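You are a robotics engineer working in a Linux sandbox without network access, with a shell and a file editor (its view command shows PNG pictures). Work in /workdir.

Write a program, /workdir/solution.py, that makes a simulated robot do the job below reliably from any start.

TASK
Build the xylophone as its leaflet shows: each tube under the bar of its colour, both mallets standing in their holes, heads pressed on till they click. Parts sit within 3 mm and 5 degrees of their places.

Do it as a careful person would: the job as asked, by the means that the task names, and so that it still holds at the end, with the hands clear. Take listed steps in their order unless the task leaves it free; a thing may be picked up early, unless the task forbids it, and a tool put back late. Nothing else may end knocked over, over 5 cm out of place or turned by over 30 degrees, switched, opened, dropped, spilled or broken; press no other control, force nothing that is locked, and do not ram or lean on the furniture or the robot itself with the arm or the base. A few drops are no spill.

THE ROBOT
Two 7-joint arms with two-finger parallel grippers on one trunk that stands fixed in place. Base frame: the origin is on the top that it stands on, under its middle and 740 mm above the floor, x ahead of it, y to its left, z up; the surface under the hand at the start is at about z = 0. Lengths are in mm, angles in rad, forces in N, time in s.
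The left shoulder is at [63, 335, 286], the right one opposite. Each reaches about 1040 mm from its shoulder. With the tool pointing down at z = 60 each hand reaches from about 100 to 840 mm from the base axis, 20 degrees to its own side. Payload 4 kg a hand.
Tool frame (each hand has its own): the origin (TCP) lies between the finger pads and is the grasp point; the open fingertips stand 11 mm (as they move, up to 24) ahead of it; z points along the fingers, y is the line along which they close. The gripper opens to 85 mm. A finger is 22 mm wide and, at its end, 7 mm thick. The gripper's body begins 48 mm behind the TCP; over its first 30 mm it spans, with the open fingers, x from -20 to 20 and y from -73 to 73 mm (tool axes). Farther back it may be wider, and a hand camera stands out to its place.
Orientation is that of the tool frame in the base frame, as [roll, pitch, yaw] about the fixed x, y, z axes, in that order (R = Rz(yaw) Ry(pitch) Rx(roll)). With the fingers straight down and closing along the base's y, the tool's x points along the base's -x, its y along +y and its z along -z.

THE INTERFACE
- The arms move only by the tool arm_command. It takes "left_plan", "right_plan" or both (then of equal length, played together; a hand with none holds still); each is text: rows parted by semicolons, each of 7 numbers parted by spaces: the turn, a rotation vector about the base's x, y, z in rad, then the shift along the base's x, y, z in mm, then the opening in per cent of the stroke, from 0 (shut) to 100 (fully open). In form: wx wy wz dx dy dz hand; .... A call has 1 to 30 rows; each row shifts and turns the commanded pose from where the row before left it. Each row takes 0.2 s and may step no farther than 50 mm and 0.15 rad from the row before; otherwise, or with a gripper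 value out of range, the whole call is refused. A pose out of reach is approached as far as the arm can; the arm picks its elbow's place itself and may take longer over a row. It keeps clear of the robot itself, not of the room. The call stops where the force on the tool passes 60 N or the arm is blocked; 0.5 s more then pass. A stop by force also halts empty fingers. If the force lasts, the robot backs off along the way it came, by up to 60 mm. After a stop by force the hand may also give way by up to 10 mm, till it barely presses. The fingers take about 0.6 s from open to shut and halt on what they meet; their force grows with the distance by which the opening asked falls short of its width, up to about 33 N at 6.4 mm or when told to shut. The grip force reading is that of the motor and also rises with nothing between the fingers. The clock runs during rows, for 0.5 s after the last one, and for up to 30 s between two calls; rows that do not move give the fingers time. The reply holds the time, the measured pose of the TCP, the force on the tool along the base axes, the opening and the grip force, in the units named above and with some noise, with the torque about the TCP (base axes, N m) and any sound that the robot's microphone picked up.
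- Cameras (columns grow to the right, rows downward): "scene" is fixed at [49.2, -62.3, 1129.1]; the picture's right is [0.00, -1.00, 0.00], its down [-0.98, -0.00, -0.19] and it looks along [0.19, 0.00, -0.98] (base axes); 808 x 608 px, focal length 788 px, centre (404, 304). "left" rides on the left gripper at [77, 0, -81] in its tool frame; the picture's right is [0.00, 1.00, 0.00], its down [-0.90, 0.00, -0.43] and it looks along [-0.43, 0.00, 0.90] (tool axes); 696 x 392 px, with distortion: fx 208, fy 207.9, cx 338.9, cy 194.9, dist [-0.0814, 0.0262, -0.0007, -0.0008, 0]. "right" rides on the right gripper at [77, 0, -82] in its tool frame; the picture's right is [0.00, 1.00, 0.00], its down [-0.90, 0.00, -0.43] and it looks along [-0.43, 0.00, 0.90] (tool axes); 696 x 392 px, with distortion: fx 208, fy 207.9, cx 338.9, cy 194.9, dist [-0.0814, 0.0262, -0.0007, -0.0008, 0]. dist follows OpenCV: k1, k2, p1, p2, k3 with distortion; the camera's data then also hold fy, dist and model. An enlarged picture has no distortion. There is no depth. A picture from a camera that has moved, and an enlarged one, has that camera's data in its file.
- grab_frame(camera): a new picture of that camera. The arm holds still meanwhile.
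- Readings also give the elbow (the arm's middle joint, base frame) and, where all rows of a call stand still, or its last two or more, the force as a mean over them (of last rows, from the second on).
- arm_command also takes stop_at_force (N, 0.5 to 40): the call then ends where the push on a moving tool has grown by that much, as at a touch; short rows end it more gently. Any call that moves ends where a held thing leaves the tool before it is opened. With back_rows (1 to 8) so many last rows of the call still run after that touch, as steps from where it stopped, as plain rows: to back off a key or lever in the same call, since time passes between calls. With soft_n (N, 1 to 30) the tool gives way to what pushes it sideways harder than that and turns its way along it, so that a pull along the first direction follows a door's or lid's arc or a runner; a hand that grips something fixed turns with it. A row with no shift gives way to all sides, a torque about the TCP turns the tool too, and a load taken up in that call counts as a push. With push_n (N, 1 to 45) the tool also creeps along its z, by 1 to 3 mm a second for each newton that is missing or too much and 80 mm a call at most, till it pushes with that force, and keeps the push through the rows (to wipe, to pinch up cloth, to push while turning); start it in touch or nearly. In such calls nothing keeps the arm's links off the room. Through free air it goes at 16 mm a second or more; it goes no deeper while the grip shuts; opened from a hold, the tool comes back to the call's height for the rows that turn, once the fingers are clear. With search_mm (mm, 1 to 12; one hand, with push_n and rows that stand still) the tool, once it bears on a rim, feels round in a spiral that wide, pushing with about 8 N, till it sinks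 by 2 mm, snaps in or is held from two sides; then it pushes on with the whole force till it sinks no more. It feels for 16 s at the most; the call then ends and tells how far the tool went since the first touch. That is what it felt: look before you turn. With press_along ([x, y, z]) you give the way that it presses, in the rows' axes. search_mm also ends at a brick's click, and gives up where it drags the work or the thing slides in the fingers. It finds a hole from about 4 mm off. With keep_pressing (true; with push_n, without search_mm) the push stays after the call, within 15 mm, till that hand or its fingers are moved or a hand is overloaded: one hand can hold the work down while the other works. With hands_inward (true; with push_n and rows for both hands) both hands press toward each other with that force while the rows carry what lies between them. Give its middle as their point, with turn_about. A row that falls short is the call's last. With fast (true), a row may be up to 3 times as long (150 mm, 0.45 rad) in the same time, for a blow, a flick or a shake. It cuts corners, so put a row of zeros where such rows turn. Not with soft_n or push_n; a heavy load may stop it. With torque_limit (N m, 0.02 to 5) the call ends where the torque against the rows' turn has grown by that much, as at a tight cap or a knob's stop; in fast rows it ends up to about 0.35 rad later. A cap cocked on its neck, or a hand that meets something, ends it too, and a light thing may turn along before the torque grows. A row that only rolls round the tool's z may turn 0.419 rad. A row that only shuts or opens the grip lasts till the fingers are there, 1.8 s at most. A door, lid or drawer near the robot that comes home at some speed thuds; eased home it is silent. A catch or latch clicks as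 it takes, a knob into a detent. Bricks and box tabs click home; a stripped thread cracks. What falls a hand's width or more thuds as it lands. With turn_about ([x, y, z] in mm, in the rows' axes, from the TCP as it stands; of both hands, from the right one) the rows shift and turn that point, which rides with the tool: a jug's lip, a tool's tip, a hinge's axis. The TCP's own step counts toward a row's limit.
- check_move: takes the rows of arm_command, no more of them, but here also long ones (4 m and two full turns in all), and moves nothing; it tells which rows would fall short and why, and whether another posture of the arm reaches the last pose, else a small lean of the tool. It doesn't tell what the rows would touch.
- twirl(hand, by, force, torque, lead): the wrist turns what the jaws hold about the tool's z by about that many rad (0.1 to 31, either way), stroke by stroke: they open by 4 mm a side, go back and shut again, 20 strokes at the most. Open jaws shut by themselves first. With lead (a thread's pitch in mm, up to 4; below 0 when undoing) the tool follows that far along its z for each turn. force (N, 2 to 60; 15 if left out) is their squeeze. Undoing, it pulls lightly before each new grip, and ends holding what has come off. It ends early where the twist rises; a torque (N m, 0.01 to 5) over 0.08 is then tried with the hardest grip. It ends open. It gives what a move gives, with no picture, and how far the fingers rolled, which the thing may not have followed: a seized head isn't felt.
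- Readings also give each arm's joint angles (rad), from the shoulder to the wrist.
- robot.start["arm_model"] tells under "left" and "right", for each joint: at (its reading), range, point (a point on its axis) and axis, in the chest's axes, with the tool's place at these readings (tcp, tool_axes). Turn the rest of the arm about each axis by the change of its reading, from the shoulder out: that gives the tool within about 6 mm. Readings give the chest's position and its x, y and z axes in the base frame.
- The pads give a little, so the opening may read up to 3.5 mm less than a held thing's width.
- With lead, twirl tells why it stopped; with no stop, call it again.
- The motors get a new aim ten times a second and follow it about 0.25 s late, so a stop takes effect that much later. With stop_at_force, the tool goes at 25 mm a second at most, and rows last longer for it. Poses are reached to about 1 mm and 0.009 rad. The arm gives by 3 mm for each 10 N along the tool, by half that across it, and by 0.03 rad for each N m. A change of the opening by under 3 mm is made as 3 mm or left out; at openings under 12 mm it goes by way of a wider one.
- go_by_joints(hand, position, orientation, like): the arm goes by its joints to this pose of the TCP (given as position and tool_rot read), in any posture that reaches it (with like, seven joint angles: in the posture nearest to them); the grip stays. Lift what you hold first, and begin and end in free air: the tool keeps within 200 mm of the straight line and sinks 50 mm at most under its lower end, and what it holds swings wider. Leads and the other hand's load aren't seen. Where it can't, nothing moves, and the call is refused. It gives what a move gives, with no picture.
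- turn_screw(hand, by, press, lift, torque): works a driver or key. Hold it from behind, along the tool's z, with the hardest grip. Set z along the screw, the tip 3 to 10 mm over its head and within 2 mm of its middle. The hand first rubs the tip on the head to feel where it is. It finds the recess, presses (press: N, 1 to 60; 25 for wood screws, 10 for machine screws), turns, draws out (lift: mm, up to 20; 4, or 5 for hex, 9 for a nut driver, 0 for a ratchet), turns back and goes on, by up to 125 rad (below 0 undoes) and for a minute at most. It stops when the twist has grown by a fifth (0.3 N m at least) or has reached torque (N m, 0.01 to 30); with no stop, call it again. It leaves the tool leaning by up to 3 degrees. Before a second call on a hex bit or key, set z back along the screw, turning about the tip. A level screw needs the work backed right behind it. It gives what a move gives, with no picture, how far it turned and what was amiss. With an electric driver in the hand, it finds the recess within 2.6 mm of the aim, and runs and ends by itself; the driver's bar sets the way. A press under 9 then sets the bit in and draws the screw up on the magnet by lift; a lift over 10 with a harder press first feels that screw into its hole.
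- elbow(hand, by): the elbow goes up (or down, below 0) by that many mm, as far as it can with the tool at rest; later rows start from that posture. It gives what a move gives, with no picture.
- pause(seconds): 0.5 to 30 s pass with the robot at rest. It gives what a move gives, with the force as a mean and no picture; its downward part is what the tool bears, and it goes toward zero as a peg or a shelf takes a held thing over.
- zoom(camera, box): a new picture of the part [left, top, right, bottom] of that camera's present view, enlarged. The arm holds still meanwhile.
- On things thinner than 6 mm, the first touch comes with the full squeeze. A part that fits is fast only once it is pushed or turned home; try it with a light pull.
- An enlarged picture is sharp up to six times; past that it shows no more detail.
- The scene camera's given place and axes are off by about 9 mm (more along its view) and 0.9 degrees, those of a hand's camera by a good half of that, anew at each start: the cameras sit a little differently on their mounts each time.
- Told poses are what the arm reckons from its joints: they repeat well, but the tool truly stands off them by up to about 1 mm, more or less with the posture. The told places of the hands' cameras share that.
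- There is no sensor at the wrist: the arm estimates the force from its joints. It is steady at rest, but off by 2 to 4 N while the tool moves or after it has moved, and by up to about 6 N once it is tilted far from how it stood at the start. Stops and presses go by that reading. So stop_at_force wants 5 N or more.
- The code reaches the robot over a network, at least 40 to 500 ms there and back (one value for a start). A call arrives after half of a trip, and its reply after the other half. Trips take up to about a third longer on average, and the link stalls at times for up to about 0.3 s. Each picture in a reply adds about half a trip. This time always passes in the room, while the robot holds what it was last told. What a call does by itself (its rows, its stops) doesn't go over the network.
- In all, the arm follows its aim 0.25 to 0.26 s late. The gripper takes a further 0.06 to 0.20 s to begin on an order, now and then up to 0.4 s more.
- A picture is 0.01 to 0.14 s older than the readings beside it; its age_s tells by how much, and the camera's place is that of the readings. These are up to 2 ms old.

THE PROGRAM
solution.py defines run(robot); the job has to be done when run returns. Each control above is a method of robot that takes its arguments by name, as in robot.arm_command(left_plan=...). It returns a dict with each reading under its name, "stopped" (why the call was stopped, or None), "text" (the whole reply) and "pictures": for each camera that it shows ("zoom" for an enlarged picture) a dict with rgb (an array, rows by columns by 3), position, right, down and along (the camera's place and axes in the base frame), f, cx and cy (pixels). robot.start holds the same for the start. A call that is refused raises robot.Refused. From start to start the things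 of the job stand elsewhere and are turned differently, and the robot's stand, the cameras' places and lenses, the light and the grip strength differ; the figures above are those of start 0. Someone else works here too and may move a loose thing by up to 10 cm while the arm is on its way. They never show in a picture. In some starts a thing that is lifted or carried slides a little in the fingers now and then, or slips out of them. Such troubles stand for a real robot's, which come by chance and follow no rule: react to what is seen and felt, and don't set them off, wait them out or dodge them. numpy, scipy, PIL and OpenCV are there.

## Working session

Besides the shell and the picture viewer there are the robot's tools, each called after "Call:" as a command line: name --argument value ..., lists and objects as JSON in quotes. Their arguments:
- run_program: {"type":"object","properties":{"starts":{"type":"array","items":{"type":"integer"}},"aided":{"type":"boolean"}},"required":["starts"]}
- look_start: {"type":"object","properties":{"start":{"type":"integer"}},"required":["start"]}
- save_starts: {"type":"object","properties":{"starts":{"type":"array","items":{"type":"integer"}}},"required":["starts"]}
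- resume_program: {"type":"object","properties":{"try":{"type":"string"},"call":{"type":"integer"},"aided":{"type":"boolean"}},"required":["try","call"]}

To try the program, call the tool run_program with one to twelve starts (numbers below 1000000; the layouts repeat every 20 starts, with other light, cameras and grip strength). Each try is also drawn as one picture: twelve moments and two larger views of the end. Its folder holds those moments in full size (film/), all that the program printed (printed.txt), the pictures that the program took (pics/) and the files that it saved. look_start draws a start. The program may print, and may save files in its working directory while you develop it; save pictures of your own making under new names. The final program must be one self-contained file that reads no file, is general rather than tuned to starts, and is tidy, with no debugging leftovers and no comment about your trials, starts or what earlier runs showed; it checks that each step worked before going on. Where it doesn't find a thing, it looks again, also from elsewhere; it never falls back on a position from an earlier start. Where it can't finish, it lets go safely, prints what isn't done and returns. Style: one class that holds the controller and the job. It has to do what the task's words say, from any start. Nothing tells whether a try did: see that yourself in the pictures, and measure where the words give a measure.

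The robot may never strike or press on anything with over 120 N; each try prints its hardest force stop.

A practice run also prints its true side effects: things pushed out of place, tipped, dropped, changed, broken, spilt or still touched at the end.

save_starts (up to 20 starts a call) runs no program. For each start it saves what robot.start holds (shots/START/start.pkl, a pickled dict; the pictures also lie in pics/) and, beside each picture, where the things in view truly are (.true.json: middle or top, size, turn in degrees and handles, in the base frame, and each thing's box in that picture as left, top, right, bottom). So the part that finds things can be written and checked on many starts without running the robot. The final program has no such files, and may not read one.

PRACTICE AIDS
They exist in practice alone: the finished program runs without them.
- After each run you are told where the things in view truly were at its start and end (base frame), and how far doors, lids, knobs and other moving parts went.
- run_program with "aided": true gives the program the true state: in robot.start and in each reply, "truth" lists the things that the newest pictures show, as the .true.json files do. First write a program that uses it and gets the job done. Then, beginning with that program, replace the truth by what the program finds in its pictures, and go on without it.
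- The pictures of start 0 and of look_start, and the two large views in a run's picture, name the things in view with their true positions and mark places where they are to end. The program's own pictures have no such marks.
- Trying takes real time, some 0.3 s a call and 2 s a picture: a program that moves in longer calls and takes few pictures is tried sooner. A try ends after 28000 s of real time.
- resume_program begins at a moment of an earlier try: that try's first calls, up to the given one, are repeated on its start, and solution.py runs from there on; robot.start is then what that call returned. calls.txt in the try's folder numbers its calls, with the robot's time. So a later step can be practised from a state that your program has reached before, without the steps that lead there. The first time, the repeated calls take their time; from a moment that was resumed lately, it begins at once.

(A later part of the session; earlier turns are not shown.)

```bash
cd /workdir && ls && wc -l src/*.py && cat build.sh && cat harness.py
```

```text
ba0.pkl
build.sh
col.py
collect.py
dev.py
ed.py
harness.py
lg.sh
lib.py
mont.py
o1.txt
o2.txt
old
p1.py
p2.py
p3.py
p4.py
p5.py
p6.py
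pics
rect.py
runs
rv.py
shots
sm.sh
solution.py
src
start0
t1.py
t10.py
t11.py
t12.py
t13.py
t14.py
t15.py
t16.py
t17.py
t18.py
t19.py
t2.py
t20.py
t21.py
t22.py
t23.py
t24.py
t3.py
t4.py
t5.py
t6.py
t7.py
t8.py
t9.py
truth.py
v
view.py
vw.py
  205 src/a_geometry.py
  131 src/b_models.py
  222 src/c_vision.py
   32 src/d_map.py
  177 src/d_search.py
  189 src/e_paths.py
  904 src/f_job.py
 1860 total
#!/bin/bash
cd /workdir; cat src/*.py > lib.py
if [ "$1" = final ]; then cp lib.py solution.py; else cat lib.py harness.py | sed "s/^#INJECT/_INJ=dict($1)/" > solution.py; fi


# ======== development harness
import pickle as _pk, time as _time, traceback as _tb, functools as _ft
np.set_printoptions(precision=3,suppress=True,linewidth=200)
_LOG=open('log.txt','w'); _VIEWS=[]; _SNAPS=[]; _FITS=[]; _J=[None]; _depth=[0]
def _log(*a): print('%6.1f'%_J[0].state['clock'],' '*_depth[0],*a,file=_LOG,flush=True)
def _fmt(a):
    if isinstance(a,Record) and hasattr(a,'model'): return a.name
    if isinstance(a,Record) and hasattr(a,'image'): return 'view%d'%a.index
    if isinstance(a,Record): return '{'+' '.join('%s=%s'%(k,_fmt(v)) for k,v in vars(a).items() if k!='spin')+'}'
    if isinstance(a,np.ndarray) and a.shape==(4,4):
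        t,s=tilt_and_spin(a) if a[2,2]<-.05 else (a[:3,2],0); return '<%.1f %.1f %.1f|%d %d>'%(*a[:3,3],s/DEG,np.linalg.norm(t)/DEG)
    if isinstance(a,np.ndarray): return str(a) if a.size<10 else 'arr'
    if isinstance(a,(list,tuple)): return '['+','.join(map(_fmt,a[:14]))+']'
    if isinstance(a,float): return '%.2f'%a
    return str(a)
def _trace(name):
    f=getattr(XylophoneBuilder,name,None)
    if f is None: return
    def g(self,*a,**k):
        _log('>',name,*map(_fmt,a));_depth[0]+=1
        if name in('choose','insert','look_for','set_aside'): _SNAPS.append(_pk.dumps({k:v for k,v in vars(self).items() if k not in('robot','state')}|{'clock':self.state['clock'],'state':{k:v for k,v in self.state.items() if k not in('pictures','truth')},'arg':a}))
        try: r=f(self,*a,**k)
        except Exception as e: _log('!!',name,repr(e)[:200]);raise
        finally: _depth[0]-=1
        if r is not None: _log('<',name,_fmt(r))
        return r
    setattr(XylophoneBuilder,name,g)
for _n in 'take insert choose travel go_by_joints calibrate sits find_parts find_frame survey enter set_aside press look_for look_for_frame let_go plan find_fallen make_room plan_drag inspect stand_upright'.split(): _trace(_n)
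_make_view=make_view
def make_view(picture,lens,gap):
    v=_make_view(picture,lens,gap);v.index=len(_VIEWS)
    _VIEWS.append(dict(jpg=cv2.imencode('.jpg',picture['rgb'][...,::-1],[1,97])[1],pic={k:x for k,x in picture.items() if k!='rgb'},lens=lens,gap=gap,hand=_J[0].hand,clock=_J[0].state['clock']));return v
_fit=fit
def fit(views,model,guess,spread,reach,heights=None,axes=None):
    r=_fit(views,model,guess,spread,reach,heights,axes)
    who=_tb.extract_stack(limit=2)[0].name
    if who not in('sightings','tumbles','sight_frame','find_leaflet','<listcomp>') and views:
        v=views[-1];e=contour(v,model,r,heights);_FITS.append((v.index,who,model.kind,getattr(model,'colour',''),guess,r,e.pixels))
        p=middle_of(model,r) if model.kind!='frame' else r[:3,3];d=difference(guess,r)
        _log('fit',who,model.kind,'view%d'%v.index,'at',r[:3,3].round(1),'d',d[:3].round(3),d[3:].round(1),'agree %.2f %.2f'%agreement(v,model,r,heights))
    return r
_mc=mount_correction
def mount_correction(*a):
    r=_mc(*a);_log('mount',difference(np.eye(4),r[0]),r[1]);return r
_DROP=[False];_RNG=[None];_INJ={}
#INJECT
_carry=XylophoneBuilder.carry
def _carry2(self,part,goals,height):
    k=part.model.kind
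    if _INJ.get(k,(0,0))[0]>0 and part.setbacks==0 and _RNG[0].random()<_INJ[k][1]:
        _INJ[k]=(_INJ[k][0]-1,_INJ[k][1]);_DROP[0]=True
    if _INJ.get('frame',(0,0))[0]>0 and part.setbacks==0 and _RNG[0].random()<_INJ['frame'][1]:
        _INJ['frame']=(_INJ['frame'][0]-1,_INJ['frame'][1]);d=_RNG[0].uniform(-1,1,3)*(25,60,.15)
        self.shift_frame(nudged(self.frame,np.array([0,0,d[2],-abs(d[0]),d[1],0])));_log('INJECT frame',d)
        if len(goals)==1: goals=[self.seat(part)]
    return _carry(self,part,goals,height)
XylophoneBuilder.carry=_carry2
class _Robot:
    def __init__(s,r): s.r=r;s.start=r.start;s.Refused=r.Refused;s.n=0;s.truth={}
    def __getattr__(s,n):
        def call(**k):
            s.n+=1
            if n=='arm_command' and _DROP[0]:
                key=_J[0].hand+'_plan';rows=k[key].split('; ');_DROP[0]=False
                at=int(_RNG[0].integers(1,max(2,len(rows)-1)));rows=rows[:at+2]+['0 0 0 0 0 0 0']*5
                gap=(_J[0].held.part.model.width+8)/.85
                rows=[r if not at<=i<at+4 else r.rsplit(' ',1)[0]+' %.1f'%gap for i,r in enumerate(rows)][:30]
                k[key]='; '.join(rows);_log('INJECT drop',_J[0].held.part.name,'row',at)
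            r=getattr(s.r,n)(**k);h=_J[0].hand
            for t in r.get('truth') or []:
                if isinstance(t,dict) and 'centre' in t and True:
                    key=(t['name'],tuple(t['centre']),t.get('tilt'))
                    if key not in s.truth and s.n>30 and n=='zoom': _log('   TRUE',t['name'],t['centre'],t.get('yaw'),t.get('tilt'))
                    if n=='zoom': s.truth[key]=1
            if h+'_position' in r and n!='zoom':
                x=[l for l in r['text'].split('\n') if l and not l.startswith(('left','right','chest','clock'))]
                _log('#%d'%s.n,n[:3],h[0],len(k.get(h+'_plan','').split(';')),{a:b for a,b in k.items() if not a.endswith('plan') and n=='arm_command'} or '',r[h+'_position'],'F',r[h+'_wrist_force'],'gap',r[h+'_finger_gap'],'q',*['%.1f'%a for a in r[h+'_joint angles']],' | '.join(x).replace("the force on the tool changed by as much as was asked; the commanded pose now lies on the row's line, as far along as the tool got",'')[:300])
            if 'heard' in r.get('text','') and not s.truth.get('k'): s.truth['k']=1;_log('keys',{k:v for k,v in r.items() if not k.startswith(('left','right','truth','text','chest'))})
            if n=='check_move' and 'every row' not in r['text']: _log('check',r['text'][:400].replace('\n',' | '))
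            return r
        return call
def _judge(robot):
    T=robot.grab_frame(camera='scene').get('truth')
    if not T: return
    _pk.dump((robot.start.get('truth'),T),open('truth.pkl','wb'))
def run(robot):
    _RNG[0]=np.random.default_rng(int(robot.start['pictures']['scene']['rgb'].astype(int).sum()))
    t0=_time.time();j=XylophoneBuilder(_Robot(robot));_J[0]=j
    try: j.build()
    except Exception: _tb.print_exc(file=_LOG);print('CRASH',_tb.format_exc()[-300:])
    try: _judge(robot)
    except Exception: _tb.print_exc(file=_LOG)
    _log('end',_time.time()-t0,_time.process_time(),len(_VIEWS))
    _pk.dump((_VIEWS,_FITS),open('views.pkl','wb'));_pk.dump(_SNAPS,open('snaps.pkl','wb'))
```

```bash
cd /workdir && cat src/f_job.py
```

```text
# ---------------------------------------------------------------- the job

SURE = 0.72          # agreement from which a thing counts as seen
OVERVIEW = 120.0     # height over a grip from which its surroundings are looked at
GUARD = 8.0          # force at which a careful move ends
AWKWARD = 5.0        # cost of a plan from which a change of grip is considered
SPREAD = 50.0        # opening of the fingers that drag a bar
SETBACKS = 10        # how often the work on one part may go wrong
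ELSEWHERE = (-70, 110, 0)
WORKPLACE = (400, 560)  # how far from the frame, in x and y, the job's own things may be
LEAN = 2.2           # how far a mallet's head may stand off its place
PRESSES = (12, 17, 22, 27, 32, 38)
PECKS = ((0, 0), (0, 0), (0, 1.5), (0, -1.5), (2, 0), (-2, 0), (4, 0), (-4, 0))


class XylophoneBuilder:
    """Drives the two arms, keeps what is known of the table, and builds the xylophone."""

    def __init__(self, robot):
        self.robot, self.state = robot, dict(robot.start)
        self.arms = {hand: read_arm(robot.start, hand) for hand in HANDS}
        self.lenses = {hand: read_lens(robot.start["pictures"][hand], self.tool(hand))
                       for hand in HANDS}
        self.aims = {hand: self.tool(hand) for hand in HANDS}
        self.openings = dict.fromkeys(HANDS, STROKE)
        self.hand = HANDS[0]
        self.steps = kit()
        self.parts = [part for step in self.steps for part in step]
        self.frame = self.leaflet = self.rest = self.held = self.part = self.trying = None
        self.frame_moved = self.clicked = False
        self.stick_places = []

    # ------------------------------------------------------------ moving

    def reading(self, name):
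        return np.array(self.state[f"{self.hand}_{name}"])

    def tool(self, hand=None):
        hand = hand or self.hand
        turn = Rotation.from_euler("xyz", self.state[f"{hand}_tool_rot"]).as_rotvec()
        return pose(self.state[f"{hand}_position"], turn)

    def play(self, poses, stride=46.0, **options):
        """Lead the working hand through poses; False if something stopped it."""
        rows = plan_rows([self.aims[self.hand], *poses], self.openings[self.hand], stride)
        for first in range(0, len(rows), 30):
            plan = {f"{self.hand}_plan": "; ".join(rows[first:first + 30])}
            self.state.update(self.robot.arm_command(**plan, **options))
            self.aims[self.hand] = self.tool()
            self.clicked |= "heard: snap" in self.state["text"]
            self.check_hold()
            if self.state["stopped"]:
                return False
        lag = difference(poses[-1], self.tool())
        if "push_n" not in options:
            self.aims[self.hand] = nudged(poses[-1], lag * (0.3 if np.linalg.norm(lag[3:]) < 6 else 1))
        return np.linalg.norm(lag[3:]) < (2.5 if options else 6) and np.linalg.norm(lag[:3]) < 0.05

    def check_hold(self):
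        if self.held and not -4 < self.reading("finger_gap") - self.held.width < 5:
            part, self.held = self.held.part, None
            part.pose, part.last_seen = None, self.reading("position") * (1, 1, 0)
            raise RuntimeError(f"the {part.name} slipped out")

    def reach(self, *poses, stride=46.0):
        """Go through poses in free air; False if the arm falls short of the last."""
        for way in (poses, poses[-1:]):
            if self.play([*way, poses[-1]], stride):
                return True
            if self.state["stopped"]:
                raise RuntimeError(f"the {self.hand} hand was stopped")
        return False

    def move(self, *poses, stride=46.0):
        if not self.reach(*poses, stride=stride):
            raise RuntimeError(f"the {self.hand} hand did not get there")

    def feel(self, *poses, stride=5.0, force=GUARD):
        """Go slowly through poses; False if the hand touched something on the way."""
        return self.play(poses, stride, stop_at_force=force)

    def settle(self, target, tolerance=0.7):
        """Go to a nearby pose and correct until the held part's feet are in place."""
        feet = apply(inverse(self.held.pose), self.held.part.model.feet)
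        for _ in range(4):
            self.move(target, stride=20)
            if np.linalg.norm(apply(target - self.tool(), feet)[:, :2], axis=1).max() < tolerance:
                return

    def set_opening(self, gap):
        self.openings[self.hand] = gap
        self.play([self.aims[self.hand]])

    def go_by_joints(self, target):
        angles = posture(self.arms[self.hand], target)
        self.state.update(self.robot.go_by_joints(
            hand=self.hand, position=target[:3, 3].tolist(),
            orientation=Rotation.from_matrix(target[:3, :3]).as_euler("xyz").tolist(),
            like=None if angles is None else angles.tolist()))
        self.aims[self.hand] = target
        self.check_hold()

    def travel(self, target):
        """Go to a far pose, over everything that stands on the way."""
        arm = self.arms[self.hand]
        angles = posture(arm, target)
        if angles is None:
            raise RuntimeError(f"out of the {self.hand} hand's reach")
        wrist_turn = (self.reading("joint angles")[6] - angles[6]) * arm.axes[0, 2]
        way = sweep(arm.points[1], self.tool(), target, wrist_turn)
        body = hand_points(round(max(float(self.reading("finger_gap")), self.openings[self.hand])))
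        if self.held:
            solids = placed_solids(self.held.part.model, inverse(self.held.pose))
            body = np.vstack([body, skin(solids, 12)])
        heights = np.maximum(self.heights(MARGINS[-1], wall=False), self.unknown_heights())
        way = [pose((min(0, self.wall() - apply(tool, body)[:, 0].max()), 0, 0)) @ tool for tool in way]
        lifts = [max(0, 25 - headroom(heights, apply(tool, body))) for tool in way]
        way = [raised(tool, lift) for tool, lift in zip(way, maximum_filter1d(lifts, 3))]
        plan = "; ".join(plan_rows([self.tool(), *way, target], STROKE, stride=1e3, turn=3))
        verdict = self.robot.check_move(**{f"{self.hand}_plan": plan})
        if f"{self.hand} hand would fall short" in verdict or not self.reach(*way, target):
            top = max(tool[2, 3] for tool in way) + 60
            self.reach(raised(self.tool(), top - self.tool()[2, 3]))
            self.go_by_joints(raised(target, top - target[2, 3]))
            self.move(target)

    def parking(self):
        side = np.sign(self.arms[self.hand].points[1, 1])
        return downward((150, side * 650, 400), side * 1.3)

    def use(self, hand):
        """Make a hand the working one, with the other out of its way."""
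        if hand != self.hand:
            self.travel(self.parking())
            self.hand = hand

    # ------------------------------------------------------------ what stands where

    def wall(self):
        if self.leaflet is None:
            return 1000.0
        return apply(self.leaflet, LEAFLET.solids[0].points)[:, 0].max() + 10

    def heights(self, margin=0, without=None, loose=True, wall=True):
        """The height map of all that is known, but for one part and the one in the hand."""
        solids = [lathe((40, 0), (40, 345), count=12)]
        solids += [lathe((56, 0), (56, 345), count=16) + arm.points[0] * (1, 1, 0)
                   for arm in self.arms.values()]
        if wall:
            solids.append(block((self.wall(), 1050), (-1200, 1000), (0, 1000)))
        if self.leaflet is not None:
            solids += [apply(self.leaflet, step) for step in LEAFLET_STEPS]
        for model, placed in ((FRAME, self.frame), (REST, self.rest)):
            if placed is not None and (loose or model is FRAME):
                solids += placed_solids(model, placed)
        for part in self.parts:
            carried = self.held and part is self.held.part
            if part.pose is not None and part is not without and not carried and (loose or part.seated):
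                solids += placed_solids(part.model, part.pose)
        return height_map(solids, margin)

    def maps(self, part):
        """The height maps on which the grips on a part are checked, from tight to roomy."""
        return [self.heights(margin, without=part) - (0 if margin else 1) for margin in MARGINS]

    def unknown_heights(self):
        """How high things may stand that are not on the map, as those of the neighbouring places."""
        if self.frame is None:
            return 90.0
        sides = [apply(pose(self.frame[:3, 3]), block((60, 700), (side * WORKPLACE[1] - side * 40, side * 1200),
                                                      (0, 270))) for side in (-1, 1)]
        return np.maximum(height_map(sides), 90)

    def seat(self, part):
        return self.frame @ part.seat

    def shift_frame(self, frame):
        for part in self.parts:
            if part.seated:
                part.pose = frame @ inverse(self.frame) @ part.pose
        self.frame = frame

    # ------------------------------------------------------------ looking

    def photo(self, points):
        """An enlarged picture of the working hand's camera that shows these points."""
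        lens = self.lenses[self.hand]
        reply = self.robot.zoom(camera=self.hand, box=zoom_box(lens, self.tool(), points))
        return make_view(reply["pictures"]["zoom"], lens, float(self.reading("finger_gap")))

    def survey(self, shift=(0, 0, 0)):
        """Pictures of the whole table, from both hands."""
        views = []
        for hand in sorted(HANDS, key=lambda hand: hand != self.hand):
            self.use(hand)
            self.set_opening(STROKE)
            outer, inner = (380, 60) if hand == "left" else (-620, -280)
            for x, y, pitch in ((330, outer, -12), (400, outer, 15), (400, inner, 15), (330, inner, -12)):
                self.travel(downward(np.add((x, y, 390), shift), 0, pitch * DEG))
                views.append(self.photo(apply(self.tool(), block((-140, 260), (-380, 380), (400,)))))
        return views

    def assembly(self, frame):
        """The model and the height map of the frame as far as it is built, were it at a pose."""
        seated = [part for part in self.parts if part.seated]
        solids = [placed_solids(part.model, frame @ part.seat) for part in seated]
        return (frame_under([part for part in seated if part.model.kind == "bar"]),
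                height_map(chain(placed_solids(FRAME, frame), *solids)))

    def sight_frame(self, view):
        """The pose at which a picture shows the frame best, wherever that is, with its agreement."""
        found, tried = [(0.0, None)], []
        for frame in frame_guesses(view):
            if not any(alike(frame, other, 12, 0.14) for other in tried):
                tried.append(frame)
                model, heights = self.assembly(raised(frame, -12))
                for reach in (10, 4):
                    frame = fit([view], model, frame, (0.03, 0.03, 0.1, 15, 15, 10), reach, heights)
                score, share = agreement(view, model, frame, heights)
                found.append((score * (share > 0.25), frame))
        return max(found, key=lambda item: item[0])

    def place_frame(self, views, guess):
        """Take up the level pose near a guess at which the frame fits all the pictures."""
        guess = levelled(guess)
        model, heights = self.assembly(guess)
        self.shift_frame(fit(views, model, guess, (1e-4, 1e-4, 0.03, 12, 12, 0.1), 12, heights))

    def find_frame(self, views):
        """Find the frame by its rings; False if no picture shows it."""
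        score, frame = max(map(self.sight_frame, views), key=lambda item: item[0])
        if score > 0.6:
            self.place_frame(views, frame)
        return score > 0.6

    def find_leaflet(self, views):
        heights = height_map(placed_solids(FRAME, self.frame))
        foot = pose(self.frame[:3, 3])
        views = [view for view in views if contour(view, LEAFLET, foot @ pose((140, 0, 0))).share > 0.15]
        found = [fit(views, LEAFLET, foot @ pose((x, y, 0)), (1e-4, 1e-4, 0.1, 50, 50, 0.1), 40, heights)
                 for x in (110, 150, 190) for y in (-60, 0, 60)]
        self.leaflet = max(found, key=lambda leaflet: sum(
            np.prod(agreement(view, LEAFLET, leaflet, heights)) for view in views))

    def find_parts(self, views):
        """Take up the places of all the loose parts that the pictures show, and list those."""
        heights = self.heights(loose=False, wall=False)
        waiting = [part for part in self.parts if not part.seated
                   and (part.pose is None or at_rest(part.model, part.pose))]
        models = {id(part.model): part.model for part in waiting}.values()
        found = [(score, share, model, placed) for model in models for view in views
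                 for score, share, placed in sightings(view, model, heights)
                 if share > (0.85 if model.kind == "stick" else 0.55) and self.within_bounds(placed)]
        seen = []
        for score, _, model, placed in sorted(found, key=lambda item: -item[0] * min(item[1], 0.9)):
            def distance(part):
                if part.pose is None:
                    return 150
                return np.linalg.norm((middle_of(part.model, part.pose) - middle_of(model, placed))[:2])

            twins = [part for part in waiting if part.model is model]
            if not twins or any(distance(part) < 20 for part in seen):
                continue
            part = min(twins, key=distance)
            if score > (SURE if part.pose is None else SURE - 0.1 if distance(part) < 12 else SURE + 0.1):
                part.pose, part.last_seen = placed, middle_of(model, placed)
                waiting.remove(part)
                seen.append(part)
        self.find_rest()
        return seen

    def within_bounds(self, placed):
        return (np.abs(placed - self.frame)[:2, 3] < WORKPLACE).all()

    def find_fallen(self, part, views, spot):
        """Take up the pose of a lost part if the pictures show it fallen over or lying on something."""
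        known = placed_solids(FRAME, self.frame)[1:] + placed_solids(LEAFLET, self.leaflet)
        for other in self.parts:
            if other.pose is not None and other is not part:
                known += placed_solids(other.model, other.pose)
        found = tumbles(views, part.model, spot, known, self.heights(without=part, wall=False))
        if found:
            placed = max(found, key=lambda item: item[0])[1]
            part.pose, part.last_seen = on_table(part.model, placed), middle_of(part.model, placed)

    def find_rest(self):
        """The rest lies under the two sticks as long as they lie side by side."""
        sticks = [part.pose for part in self.steps[2]
                  if part.pose is not None and at_rest(part.model, part.pose)]
        if len(sticks) == 2 and sticks[0][:3, 2] @ sticks[1][:3, 2] > 0.99:
            first, second = (apply(stick, (0, 0, STICK_LENGTH / 2)) for stick in sticks)
< truncated lines 294-588 >
...False)
        loose = 1e-4 if at_rest(part.model, part.pose) else 0.01
        placed = fit([view], part.model, part.pose, (loose, loose, 0.03, 3, 3, 0.05 + 40 * loose), 4, heights,
                     pose(middle_of(part.model, part.pose)))
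        score, share = agreement(view, part.model, placed, heights)
        if score > (0.55 if at_rest(part.model, part.pose) else 0.35):
            part.pose = on_table(part.model, placed)
        elif share > 0.1:
            part.pose = None
            raise RuntimeError(f"the {part.name} is not where it was")

    def hover(self, part):
        """Go over a part and look at it and its surroundings, until the plan for it holds."""
        for crowded in (0, 1.5, 1.5, 1.5):
            plan = self.plan(part)
            if not plan:
                break
            self.use(plan.hand)
            self.trying = Record(hand=self.hand, tool=plan.take.tool)
            self.openings[self.hand] = STROKE
            self.travel(raised(plan.take.tool, OVERVIEW))
            view = self.photo(circle(120, middle_of(part.model, part.pose)))
            grip = inverse(part.pose) @ plan.take.tool
            if part not in self.find_parts([view]):
                self.confirm(part, view)
            maps = self.maps(part)
            for tool in (part.pose @ spin @ grip for spin in spins(part.model)):
                if alike(tool, plan.take.tool, 20, 0.13) and crowding(
                        maps, tool, [plan.take.gap, plan.take.width]) <= max(plan.take.room, crowded):
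                    plan.take.tool = tool
                    return plan
        raise RuntimeError(f"there is no grip on the {part.name}")

    def take(self, part):
        """Pick a part up, with looks at it from close by and just before the fingers shut."""
        plan = self.hover(part)
        grip = inverse(part.pose) @ plan.take.tool
        self.openings[self.hand] = plan.take.gap
        self.move(raised(plan.take.tool, OVERVIEW), raised(plan.take.tool, 30), stride=30)
        try:
            self.confirm(part)
            tool = part.pose @ grip
            if not self.feel(raised(tool, 20), tool):
                raise RuntimeError(f"the fingers touched something beside the {part.name}")
            self.confirm(part)
            self.set_opening(0)
            self.held = Record(part=part, width=plan.take.width,
                               pose=centred(part.model, inverse(part.pose) @ self.tool()))
            self.check_hold()
        except RuntimeError:
            self.let_go(plan.take.gap)
            raise
        self.move(raised(self.tool(), 40), stride=15)
        return plan

    def let_go(self, gap):
        """Open the fingers and draw the hand up."""
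        self.held = None
        self.set_opening(gap)
        self.move(raised(self.tool(), 25), stride=10)
        self.move(raised(self.tool(), 70), stride=30)

    def measure_grip(self, view):
        """Find how the part sits between the fingers, in case it has slid."""
        model = self.held.part.model
        axes = view.tool @ pose((0, 0, finger_tip(self.held.width) - 6))
        guess = view.tool @ inverse(self.held.pose)
        found = [(fit([view], model, guess, (0.01, 1e-4, 0.01, 0.02, 0.7, 0.02), 2, axes=axes), 0.0)]
        for tilt in (0, 0.12, -0.12, 0.25, -0.25):
            slid = axes @ pose(turn=(0, tilt, 0)) @ inverse(axes) @ guess
            found.append((fit([view], model, slid, (0.01, 0.06, 0.01, 2, 0.7, 2), 8, axes=axes),
                          0.4 * abs(tilt) + (0.08 if model.kind in ("tube", "head") else -0.02)))
        scores = [agreement(view, model, placed)[0] - doubt for placed, doubt in found]
        if max(scores) < 0.33:
            raise RuntimeError(f"the {self.held.part.name} is not seen between the fingers")
        self.held.pose = inverse(found[np.argmax(scores)][0]) @ view.tool

    # ------------------------------------------------------------ seating

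    def carry(self, part, goals, height):
        """Bring the held part over the best of its goals."""
        ways = self.ways_to_leave(part, self.held, self.maps(part), goals)
        leave = cheapest(self.arms[self.hand], ways, height)
        if not leave:
            raise RuntimeError(f"there is no room to set the {part.name} down")
        self.trying = Record(hand=self.hand, tool=leave.tool)
        self.travel(raised(leave.tool, height))
        return leave

    def aim(self, part, spin, wary):
        """Look at the held part and its seat: the tool's poses at the seat's mouth and in the seat."""
        placed = self.tool() @ inverse(self.held.pose)
        body = circle(15, 40 * UP) if part.model.kind == "stick" else part.model.solids[0].points
        view = self.photo(np.vstack([apply(placed, body), circle(15, placed[:3, 3]),
                                     circle(35, self.seat(part)[:3, 3] + part.depth * UP)]))
        self.measure_grip(view)
        frame = self.follow_stick(part.base, view) if part.base else self.follow_frame(view)
        if frame is None and wary:
            self.frame_moved, self.trying = True, None
            raise RuntimeError("the frame is not where it was")
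        if frame is None and part.base:
            part.base.pose, part.base.seated = None, False
            raise RuntimeError(f"the {part.base.name} is not seen standing")
        frame = self.frame if frame is None else frame
        home = frame @ part.seat @ spin @ self.held.pose
        return pose(self.lean(part) + part.depth * UP) @ home, home

    def follow_stick(self, stick, view):
        """Bring a standing stick's pose up to date: the frame's pose, or None if it is not seen."""
        view, heights = self.past_load(view), self.heights(without=stick, wall=False)
        placed = fit([view], stick.model, stick.pose, (0.02, 0.02, 1e-4, 0.3, 0.3, 0.1), 4, heights,
                     pose(apply(self.seat(stick), (0, 0, HOLE_DEPTH / 2))))
        if agreement(view, stick.model, placed, heights)[0] < 0.4:
            return None
        stick.pose = placed
        return self.frame

    def lean(self, part):
        """How far the tip of the stick that is to bear a part leans out of the upright."""
        if not part.base:
            return np.zeros(3)
        return apply(part.base.pose - self.seat(part.base), (0, 0, STICK_LENGTH))

    def enter(self, part, mouth, drop):
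        """Lower the held part from over its seat's mouth; False if it does not go in."""
        def depth():
            return mouth[2, 3] - self.tool()[2, 3]

        self.settle(raised(mouth, 4))
        self.feel(raised(mouth, -7), stride=2)
        if depth() < part.model.entry or part.base:
            return depth() > part.model.entry
        way = part.depth - drop - 0.5
        self.feel(raised(self.aims[self.hand], depth() - way), force=1.5 * GUARD)
        if depth() < 0.6 * way or part.model.kind != "bar":
            return depth() > 0.6 * way
        grip = self.held.pose
        self.measure_grip(self.photo(placed_solids(part.model, self.tool() @ inverse(grip))[0]))
        return alike(grip, self.held.pose, 6, 0.05)

    def press(self, home):
        """Push the held head down its stick, harder each time until it clicks, and stand it upright."""
        def upright(depth):
            return raised(home, self.tool()[2, 3] - home[2, 3] - depth)

        self.settle(upright(0))
        for force in PRESSES:
            self.feel(upright(24), stride=2, force=force)
            if self.clicked:
                self.feel(upright(24), stride=2, force=max(force, PRESSES[2]))
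                break
        self.settle(upright(-0.5))
        return self.clicked

    def stand_upright(self, head):
        """Let go of a head that is on its stick, and set the mallet straight if it leans."""
        grip, gap = self.held, head.model.width + 12
        home = self.tool()
        for _ in range(3):
            self.let_go(gap)
            seat = self.seat(head)
            view = self.photo(circle(70, middle_of(head.model, seat)))
            placed = fit([view], head.model, seat, (0.02, 0.02, 1e-4, 0.3, 0.3, 0.3), 8, None,
                         pose(apply(self.seat(head.base), (0, 0, HOLE_DEPTH / 2))))
            if agreement(view, head.model, placed)[0] < 0.4:
                raise RuntimeError("the mallet is not seen standing")
            lean = (placed - seat)[:3, 3] * (1, 1, 0)
            if np.linalg.norm(lean) < LEAN:
                return
            self.feel(raised(pose(lean) @ home, 30), pose(lean) @ home, stride=10)
            self.set_opening(0)
            self.held = grip
            self.check_hold()
            home = pose(-0.3 * lean) @ home
            self.settle(home)
        self.let_go(gap)

    def insert(self, part, wary=True):
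        """Carry the held part to its seat, lower it in, let go and check that it sits."""
        for _ in range(2):
            grip = self.held.pose
            leave = self.carry(part, [self.seat(part)], part.depth + 55)
            mouth, home = self.aim(part, leave.spin, wary)
            if alike(grip, self.held.pose, 2.5, 0.04):
                break
        self.clicked = False
        for along, aside in PECKS:
            self.move(raised(mouth, 30 if part.base else 18), stride=20)
            mouth, home = self.aim(part, leave.spin, wary)
            across = unit(mouth[:3, 1] * (1, 1, 0))
            if self.enter(part, pose(along * np.cross(across, UP) + aside * across) @ mouth, leave.drop):
                break
            self.move(raised(self.tool(), mouth[2, 3] + 8 - self.tool()[2, 3]), stride=10)
        else:
            self.frame_moved = wary
            raise RuntimeError(f"the {part.name} does not go in")
        part.last_seen = self.seat(part)[:3, 3]
        if part.base:
            if not self.press(home) and self.tool()[2, 3] > home[2, 3] + 2:
                self.let_go(part.model.width + 12)
                part.pose = raised(self.seat(part), part.depth / 2)
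                raise RuntimeError(f"the {part.name} does not click")
            part.pose, part.seated = self.seat(part), True
            self.stand_upright(part)
            return
        self.let_go(part.model.width + 6)
        part.pose = self.seat(part)
        view = self.photo(np.vstack([circle(70, middle_of(part.model, part.pose)),
                                     *placed_solids(part.model, part.pose)]))
        self.follow_frame(view)
        part.pose = None
        if not self.sits(part, [view]):
            raise RuntimeError(f"the {part.name} does not sit")

    def set_aside(self, part, places):
        """Set the held part down on the table."""
        leave = self.carry(part, places, 45)
        self.feel(raised(leave.tool, 20), raised(leave.tool, -3))
        part.pose = leave.goal if at_rest(part.model, leave.goal) else None
        part.last_seen = middle_of(part.model, leave.goal)
        self.let_go(self.held.width + 12)

    def make_room(self, waiting):
        """Draw a bar that is wedged in out into the open, under two fingertips."""
        near = [self.neighbours(middle_of(part.model, part.pose), 80) for part in waiting]
        plan = next(filter(None, map(self.plan_drag, chain(waiting, *near))), None)
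        if not plan:
            self.part.pose = None
            raise RuntimeError(f"there is no grip on the {self.part.name}")
        part = self.part = plan.part
        part.setbacks += 1
        self.use(plan.hand)
        self.trying, self.openings[self.hand] = plan, SPREAD
        self.travel(raised(plan.tool, OVERVIEW))
        self.move(raised(plan.tool, 30), stride=30)
        press = inverse(part.pose) @ plan.tool
        self.confirm(part)
        self.feel(raised(part.pose @ press, 10), raised(part.pose @ press, -6), stride=3)
        self.play([pose(plan.shift) @ self.tool()], stride=6, push_n=GUARD, press_along=[0, 0, -1])
        part.pose, part.last_seen = None, middle_of(part.model, part.pose) + plan.shift
        self.let_go(SPREAD)

    # ------------------------------------------------------------ the whole

    def unfold(self):
        """Bring both arms from their starting postures to the sides."""
        for self.hand in HANDS:
            x, y, _ = self.reading("position")
            self.move(pose((min(x, 420), y, 410) - self.reading("position")) @ self.tool())
        for self.hand in HANDS:
            self.go_by_joints(self.parking())
        self.hand = HANDS[0]

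    def advance(self, waiting):
        """Do the next thing that the job needs."""
        self.trying = None
        lost = [part for part in self.parts if part.pose is None
                and (part.setbacks < 2 or part in waiting)]
        if self.frame_moved:
            self.look_for_frame()
            if self.held:
                self.insert(self.held.part, wary=False)
        elif self.held:
            self.set_aside(self.held.part, self.goals_aside(self.held.part))
        elif lost:
            self.part = lost[0]
            self.look_for(self.part)
        else:
            self.part = waiting[0]
            chosen = self.choose(waiting)
            if chosen:
                self.handle(chosen)
            else:
                self.make_room(waiting)

    def handle(self, part):
        """Take a part and seat it, or set it aside if that is the plan."""
        self.part = part
        goal = self.take(part).leave.goal
        if alike(goal, self.seat(part), 10):
            self.insert(part)
        else:
            part.setbacks += 1
            self.set_aside(part, [goal])

    def put_down(self):
        """Lower what the hand still holds until it rests, and let go."""
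        if self.held:
            self.feel(raised(self.tool(), -self.tool()[2, 3]))
            self.let_go(STROKE)

    def attempt(self, action, *arguments):
        """Do something; False, with a word on why, if it went wrong."""
        try:
            action(*arguments)
        except (RuntimeError, self.robot.Refused) as trouble:
            print(f"Setback: {trouble}.")
            return False
        return True

    def build(self):
        ready = any(self.attempt(self.unfold) and self.attempt(self.look_around) for _ in range(2))
        while ready and self.due() and all(part.setbacks < SETBACKS for part in self.parts):
            if not self.attempt(self.advance, self.due()):
                self.part.setbacks += 1
                if self.trying and self.part.pose is not None:
                    self.part.failures.append(self.trying)
        if self.held:
            self.attempt(self.set_aside, self.held.part, self.goals_aside(self.held.part))
        self.attempt(self.put_down)
        self.attempt(self.travel, self.parking())
        missing = [part.name for part in self.parts if not part.seated]
        print(f"Not in place: {', '.join(missing)}." if missing else "The xylophone is built.")


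def run(robot):
    XylophoneBuilder(robot).build()
```

```bash
cd /workdir && sed -n 290,592p src/f_job.py
```

```text
        sticks = [part.pose for part in self.steps[2]
                  if part.pose is not None and at_rest(part.model, part.pose)]
        if len(sticks) == 2 and sticks[0][:3, 2] @ sticks[1][:3, 2] > 0.99:
            first, second = (apply(stick, (0, 0, STICK_LENGTH / 2)) for stick in sticks)
            x, y, _ = sticks[0][:3, 2] + sticks[1][:3, 2]
            if abs(np.linalg.norm(first - second) - 48) < 6:
                self.rest = pose((first + second) / 2 * (1, 1, 0), np.arctan2(y, x) * UP)

    def lookouts(self, hand, point, distance, yaws, slant):
        """For each yaw that allows it, a tool pose from which the camera looks down at a point."""
        arm, lens = self.arms[hand], self.lenses[hand]
        maps = [np.maximum(self.heights(25), self.unknown_heights())]
        x, y, _ = point - arm.points[1]
        for yaw in np.arctan2(y, x) + np.array(yaws):
            options = []
            for lean, side in [(0, 0), *product((0.35, 0.7), np.arange(0, 360, 45) * DEG)]:
                tool = pose(point, lean * np.array([np.cos(side), np.sin(side), 0])) @ downward((0, 0, 0), yaw)
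                tool = tool @ pose(-lens.mount[:3, 3] - distance * unit(np.array([-slant, 0, 1])))
                options.append(Record(tool=tool, cost=lean + crowding(maps, tool, [STROKE])))
            best = cheapest(arm, options, 0)
            if best:
                yield best.tool

    def calibrate(self):
        """Find how the working hand's camera sits on its mount, from three views of the frame."""
        lens, views, frames = self.lenses[self.hand], [], []
        top = apply(self.frame, block((-75, 75), (-145, 145), (PLATE_TOP,)))
        for tool in list(self.lookouts(self.hand, top.mean(axis=0), 260, (-1.3, 0.1, 1.5), 0.15)):
            self.travel(tool)
            view = self.photo(top)
            score, frame = self.sight_frame(view)
            if score > SURE:
                views.append(view)
                frames.append(frame)
        if len(views) > 1:
            lens.correction, error = mount_correction(views, frames)
            lens.sure = error < 1.5
            for view in views:
                view.camera = view.told @ lens.correction
            self.place_frame(views, frames[0])

    def past_load(self, view):
        """The view without what the part in the hand hides."""
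        if not self.held:
            return view
        return masked(view, placed_solids(self.held.part.model, view.tool @ inverse(self.held.pose)))

    def follow_frame(self, view):
        """The frame's pose in a picture, or None; the more of it shows, the more its known pose follows."""
        view, heights = self.past_load(view), self.heights(wall=False)
        frame = fit([view], FRAME, self.frame, (1e-4, 1e-4, 0.001, 0.4, 0.4, 0.3), 4, heights)
        score, share = agreement(view, FRAME, frame, heights)
        if score < 0.5:
            return None if share > 0.1 else self.frame
        self.shift_frame(levelled(nudged(self.frame, share * difference(self.frame, frame))))
        return frame

    def look_around(self):
        """The first look: the frame, the leaflet, the cameras' mounts and the parts."""
        views = self.survey()
        for lens in self.lenses.values():
            lens.cast = colour_cast([view for view in views if view.lens is lens])
        if not self.find_frame(views) and not self.find_frame(self.survey(ELSEWHERE)):
            raise RuntimeError("the frame is not in sight")
        self.find_leaflet(views)
        for hand in sorted(HANDS, key=lambda hand: hand != self.hand):
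            self.use(hand)
            self.calibrate()
        for view in views:
            view.camera = view.told @ view.lens.correction
        self.find_leaflet(views)
        self.stick_places = [part.pose for part in self.find_parts(views) if part.model.kind == "stick"]

    def searches(self, point):
        """A point, and then one spot after another round the frame, with pictures from several sides."""
        spots = [self.frame[:3, 3] + (x, y, 0) for x in (-190, 130) for y in (-400, -135, 135, 400)]
        if point is not None:
            spots = [point] + sorted(spots, key=lambda spot: np.linalg.norm(spot - point))
        for spot in spots:
            hands = [self.hand] + [hand for hand in HANDS if hand != self.hand and not self.held]
            tools = {hand: list(self.lookouts(hand, spot, 330, (0, 2, -2), 0.36)) for hand in hands}
            self.use(max(hands, key=lambda hand: len(tools[hand])))
            views = []
            for tool in tools[self.hand]:
                if self.attempt(self.travel, tool):
                    views.append(self.past_load(self.photo(circle(200, spot))))
            if views:
                yield spot, views

    def look_for_frame(self):
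        if not any(self.find_frame(views) for _, views in self.searches(self.frame[:3, 3] + PLATE_TOP * UP)):
            raise RuntimeError("the frame is not in sight")
        self.frame_moved = False

    def look_for(self, part):
        self.set_opening(STROKE)
        for spot, views in self.searches(part.last_seen):
            if any(self.sits(part, [view]) for view in views) or self.sits(part, views):
                return
            self.find_parts(views)
            self.find_fallen(part, views, spot)
            if part.pose is not None:
                return
        raise RuntimeError(f"the {part.name} is not in sight")

    def sits(self, part, views):
        """Whether pictures show a part in its seat; it then counts as seated."""
        seat, heights = self.seat(part), self.heights(without=part, wall=False)
        placed = fit(views, part.model, seat, (0.02, 0.02, 0.005, 0.4, 0.4, 4), 4, heights,
                     pose(apply(seat, (0, 0, part.depth / 2))))
        score, share = support(views, part.model, placed, heights)
        if score > 0.55 and share > 0.3 and not part.base:
            part.seated = abs(placed[2, 3] - seat[2, 3]) < 3
            part.pose = seat if part.seated else placed if len(views) > 1 else None
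        return part.seated

    # ------------------------------------------------------------ planning

    def due(self):
        """The parts of the leaflet's first unfinished step that are not yet seated."""
        waiting = ([part for part in step if not part.seated] for step in self.steps)
        return next(filter(None, waiting), [])

    def spare_places(self, part):
        """Poses in which a part can be set down clear of the others, the nearest first."""
        model, near = part.model, part.last_seen
        spots = [self.frame[:3, 3] + (x, side * y, 0)
                 for x in (-130, -30, 70) for y in range(230, 480, 60) for side in (-1, 1)]
        if model.kind == "stick":
            places = self.stick_places
        elif model.kind == "bar":
            places = [pose(spot, yaw * DEG * UP) for spot in spots for yaw in range(0, 360, 45)]
        else:
            places = map(pose, spots)
        heights = self.heights(20, without=part)
        body = skin([piece.points for piece in model.solids], 8)
        floor = 21 if model.kind == "stick" else 0
        free = [placed for placed in places if height_under(heights, apply(placed, body)).max() <= floor]
        return sorted(free, key=lambda placed: np.linalg.norm(placed[:3, 3] - near))

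    def goals_aside(self, part):
        """Where a part may be let go: flat, or tipped if it is a bar whose dot is not up."""
        places = self.spare_places(part)
        if part.model.kind != "bar" or part.pose[2, 2] > 0.6:
            return places
        return [placed @ tip for placed in places[:32] for tip in tipped(part.model)]

    def ways_to_take(self, part, placed, grip, maps):
        options = []
        roll = 0.14 if at_rest(part.model, placed) else 0.72
        for spin in spins(part.model):
            tool = placed @ spin @ grip.pose
            if tool[2, 2] < -0.45 and abs(tool[2, 1]) < roll:
                room, gap = min((crowding(maps, tool, [grip.width + extra, grip.width]) + price, grip.width + extra)
                                for extra, price in ((20, 0), (12, 0.3), (7, 0.9)))
                eye = apply(raised(tool, 30), self.lenses[self.hand].mount[:3, 3])
                hidden = not in_sight(maps[0], apply(tool, [(0, 0, finger_tip(grip.width) - 12)]), eye)[0]
                options.append(Record(tool=tool, width=grip.width, gap=gap, room=room, cost=room + 2.0 * hidden
                                      + 3 * max(abs(tool[2, 1]) - 0.14, 0) + mistrust(part, tool)))
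        return options

    def ways_to_leave(self, part, grip, maps, goals):
        options, width = [], grip.width
        for goal, spin in product(goals, spins(part.model)[::1 if len(goals) == 1 else 3]):
            tool = goal @ spin @ grip.pose
            if tool[2, 2] < 0.05 and abs(tool[2, 1]) < 0.75:
                drops = part.model.drops if alike(goal, self.seat(part), 1) else (0,)
                cost, drop = min((crowding(maps, raised(tool, drop), [width + 6, width]) + 0.12 * drop, drop)
                                 for drop in drops)
                if part.model.kind == "bar":
                    cost += 6 * (1 - goal[2, 2])
                options.append(Record(tool=tool, goal=goal, spin=spin, drop=drop, cost=cost + mistrust(part, tool)))
        return options

    def plan_for(self, part, placed, goals, limit=np.inf):
        """The cheapest hand and grip that take a part from a pose and bring it to a goal, or None."""
        maps = self.maps(part)
        best = None
        for grip in grips(part.model):
            if grip.cost >= limit:
                break
            takes = self.ways_to_take(part, placed, grip, maps)
            if all(np.isinf(option.cost) for option in takes):
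                continue
            leaves = self.ways_to_leave(part, grip, maps, goals)
            for hand in HANDS:
                take = self.lenses[hand].sure and cheapest(self.arms[hand], takes, OVERVIEW)
                leave = take and cheapest(self.arms[hand], leaves, part.depth + 60)
                if leave:
                    cost = (grip.cost + take.cost + leave.cost + (hand != self.hand)
                            + sum(failure.hand == hand for failure in part.failures))
                    if cost < limit:
                        best, limit = Record(hand=hand, take=take, leave=leave, cost=cost), cost
        return best

    def plan(self, part):
        """How to seat a part, or to set it aside if it is not due or gives a better grip then."""
        due, seat = part in self.due(), self.seat(part)
        direct = self.plan_for(part, part.pose, [seat]) if due else None
        if direct and direct.cost < AWKWARD:
            return direct
        goals = [goal for goal in self.goals_aside(part) if not alike(goal, part.pose, 25, 1)]
        if due and goals and at_rest(part.model, goals[0]):
            limit = direct.cost - 1.5 if direct else np.inf
            goals = [goal for goal in goals[:24] if self.plan_for(part, goal, [seat], limit)]
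        return goals and self.plan_for(part, part.pose, goals) or direct

    def plan_drag(self, part):
        """How to draw a bar that lies flat to where the fingers have room, or None."""
        if part.model.kind != "bar" or abs(part.pose[2, 2]) < 0.98 or part.pose[2, 3] > 16:
            return None
        seated = [other for other in self.parts if other.seated]
        heights = self.supposing(seated, None, lambda: self.heights(without=part))
        middle = middle_of(part.model, part.pose)
        body = middle + 0.85 * (skin(placed_solids(part.model, part.pose), 4) - middle) / (0.87, 1, 1)
        yaw, maps, plans = np.arctan2(part.pose[1, 0], part.pose[0, 0]), self.maps(part), []
        presses = [downward(middle + BAR_THICKNESS / 2 * UP, yaw + side * 90 * DEG, pitch * DEG)
                   @ pose((np.sign(pitch) * PAD_HALF_WIDTH, 0, -finger_tip(SPREAD)))
                   for side in (-1, 1) for pitch in (0, -15, 15, -30, 30)]
        for heading, length in product(yaw + np.arange(0, 360, 45) * DEG, (25, 50, 90, 140)):
            shift = length * np.array([np.cos(heading), np.sin(heading), 0])
            if any(height_under(heights, body + share * shift).max() > 0 for share in np.linspace(0.1, 1, 10)):
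                continue
            cost = length / 40 + self.supposing([part], pose(shift) @ part.pose, lambda: self.ease(part))
            options = [Record(tool=tool, shift=shift, cost=cost + 4 * (1 + tool[2, 2]) + mistrust(part, tool) + max(
                crowding(maps, pose(share * shift + 2 * UP) @ tool, [SPREAD]) for share in (0, 0.5, 1)))
                for tool in presses]
            for hand in HANDS:
                best = self.lenses[hand].sure and cheapest(self.arms[hand], options, OVERVIEW)
                if best and posture(self.arms[hand], pose(shift) @ best.tool) is not None:
                    plans.append(Record(hand=hand, part=part, **vars(best)))
        return min(plans, key=lambda plan: plan.cost, default=None)

    def neighbours(self, point, reach):
        """The loose parts round a point, the nearest first."""
        def distance(part):
            return np.linalg.norm((middle_of(part.model, part.pose) - point)[:2])

        loose = [part for part in self.parts if part.pose is not None and not part.seated]
        return sorted((part for part in loose if distance(part) < reach), key=distance)

    def supposing(self, parts, placed, question):
        """The answer to a question if these parts were at a pose, or gone."""
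        poses = [part.pose for part in parts]
        for part in parts:
            part.pose = placed
        answer = question()
        for part, before in zip(parts, poses):
            part.pose = before
        return answer

    def trapped_by(self, part):
        """A loose part that would be hard to take from under this one, once it is seated."""
        seat = self.seat(part)
        for other in self.neighbours(seat[:3, 3], 220) if part.model.kind == "bar" else ():
            if other is not part:
                later = self.supposing([part], seat, lambda: self.ease(other))
                if later > 2.5 and later > self.ease(other) + 1 and self.plan(other):
                    return other
        return None

    def blocked_by(self, part):
        """The nearest loose part that can be taken, if this one has a roomy grip without its neighbours."""
        near = self.neighbours(middle_of(part.model, part.pose), 170)[1:]
        if not self.supposing(near, None, lambda: self.roomy(part)):
            return None
        return next(filter(self.roomy, near), None)

    def roomy(self, part):
        plan = self.plan(part)
        return bool(plan) and plan.cost < CROWDING_COSTS[1]

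    def ease(self, part):
        """The cost of the best grip on a part, wherever it is to go."""
        maps = self.maps(part)
        best = np.inf
        for grip in grips(part.model):
            if grip.cost < best:
                takes = self.ways_to_take(part, part.pose, grip, maps)
                for arm in self.arms.values():
                    take = takes and cheapest(arm, takes, OVERVIEW)
                    best = min(best, grip.cost + take.cost) if take else best
        return best

    def choose(self, waiting):
        """The part to handle next: one that is due or in the way; None if none can be taken."""
        waiting = sorted(waiting, key=lambda part: (at_rest(part.model, part.pose), part.setbacks))
        for part in filter(self.roomy, waiting):
            return self.trapped_by(part) or part
        for part in chain(filter(None, map(self.blocked_by, waiting)), filter(self.plan, waiting)):
            return part
        return None

    # ------------------------------------------------------------ taking

    def confirm(self, part, view=None):
        """Measure a resting part's place anew."""
        view = view or self.photo(np.vstack(placed_solids(part.model, part.pose)))
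        heights = self.heights(without=part, loose=False, wall=False)
        loose = 1e-4 if at_rest(part.model, part.pose) else 0.01
        placed = fit([view], part.model, part.pose, (loose, loose, 0.03, 3, 3, 0.05 + 40 * loose), 4, heights,
                     pose(middle_of(part.model, part.pose)))
        score, share = agreement(view, part.model, placed, heights)
```

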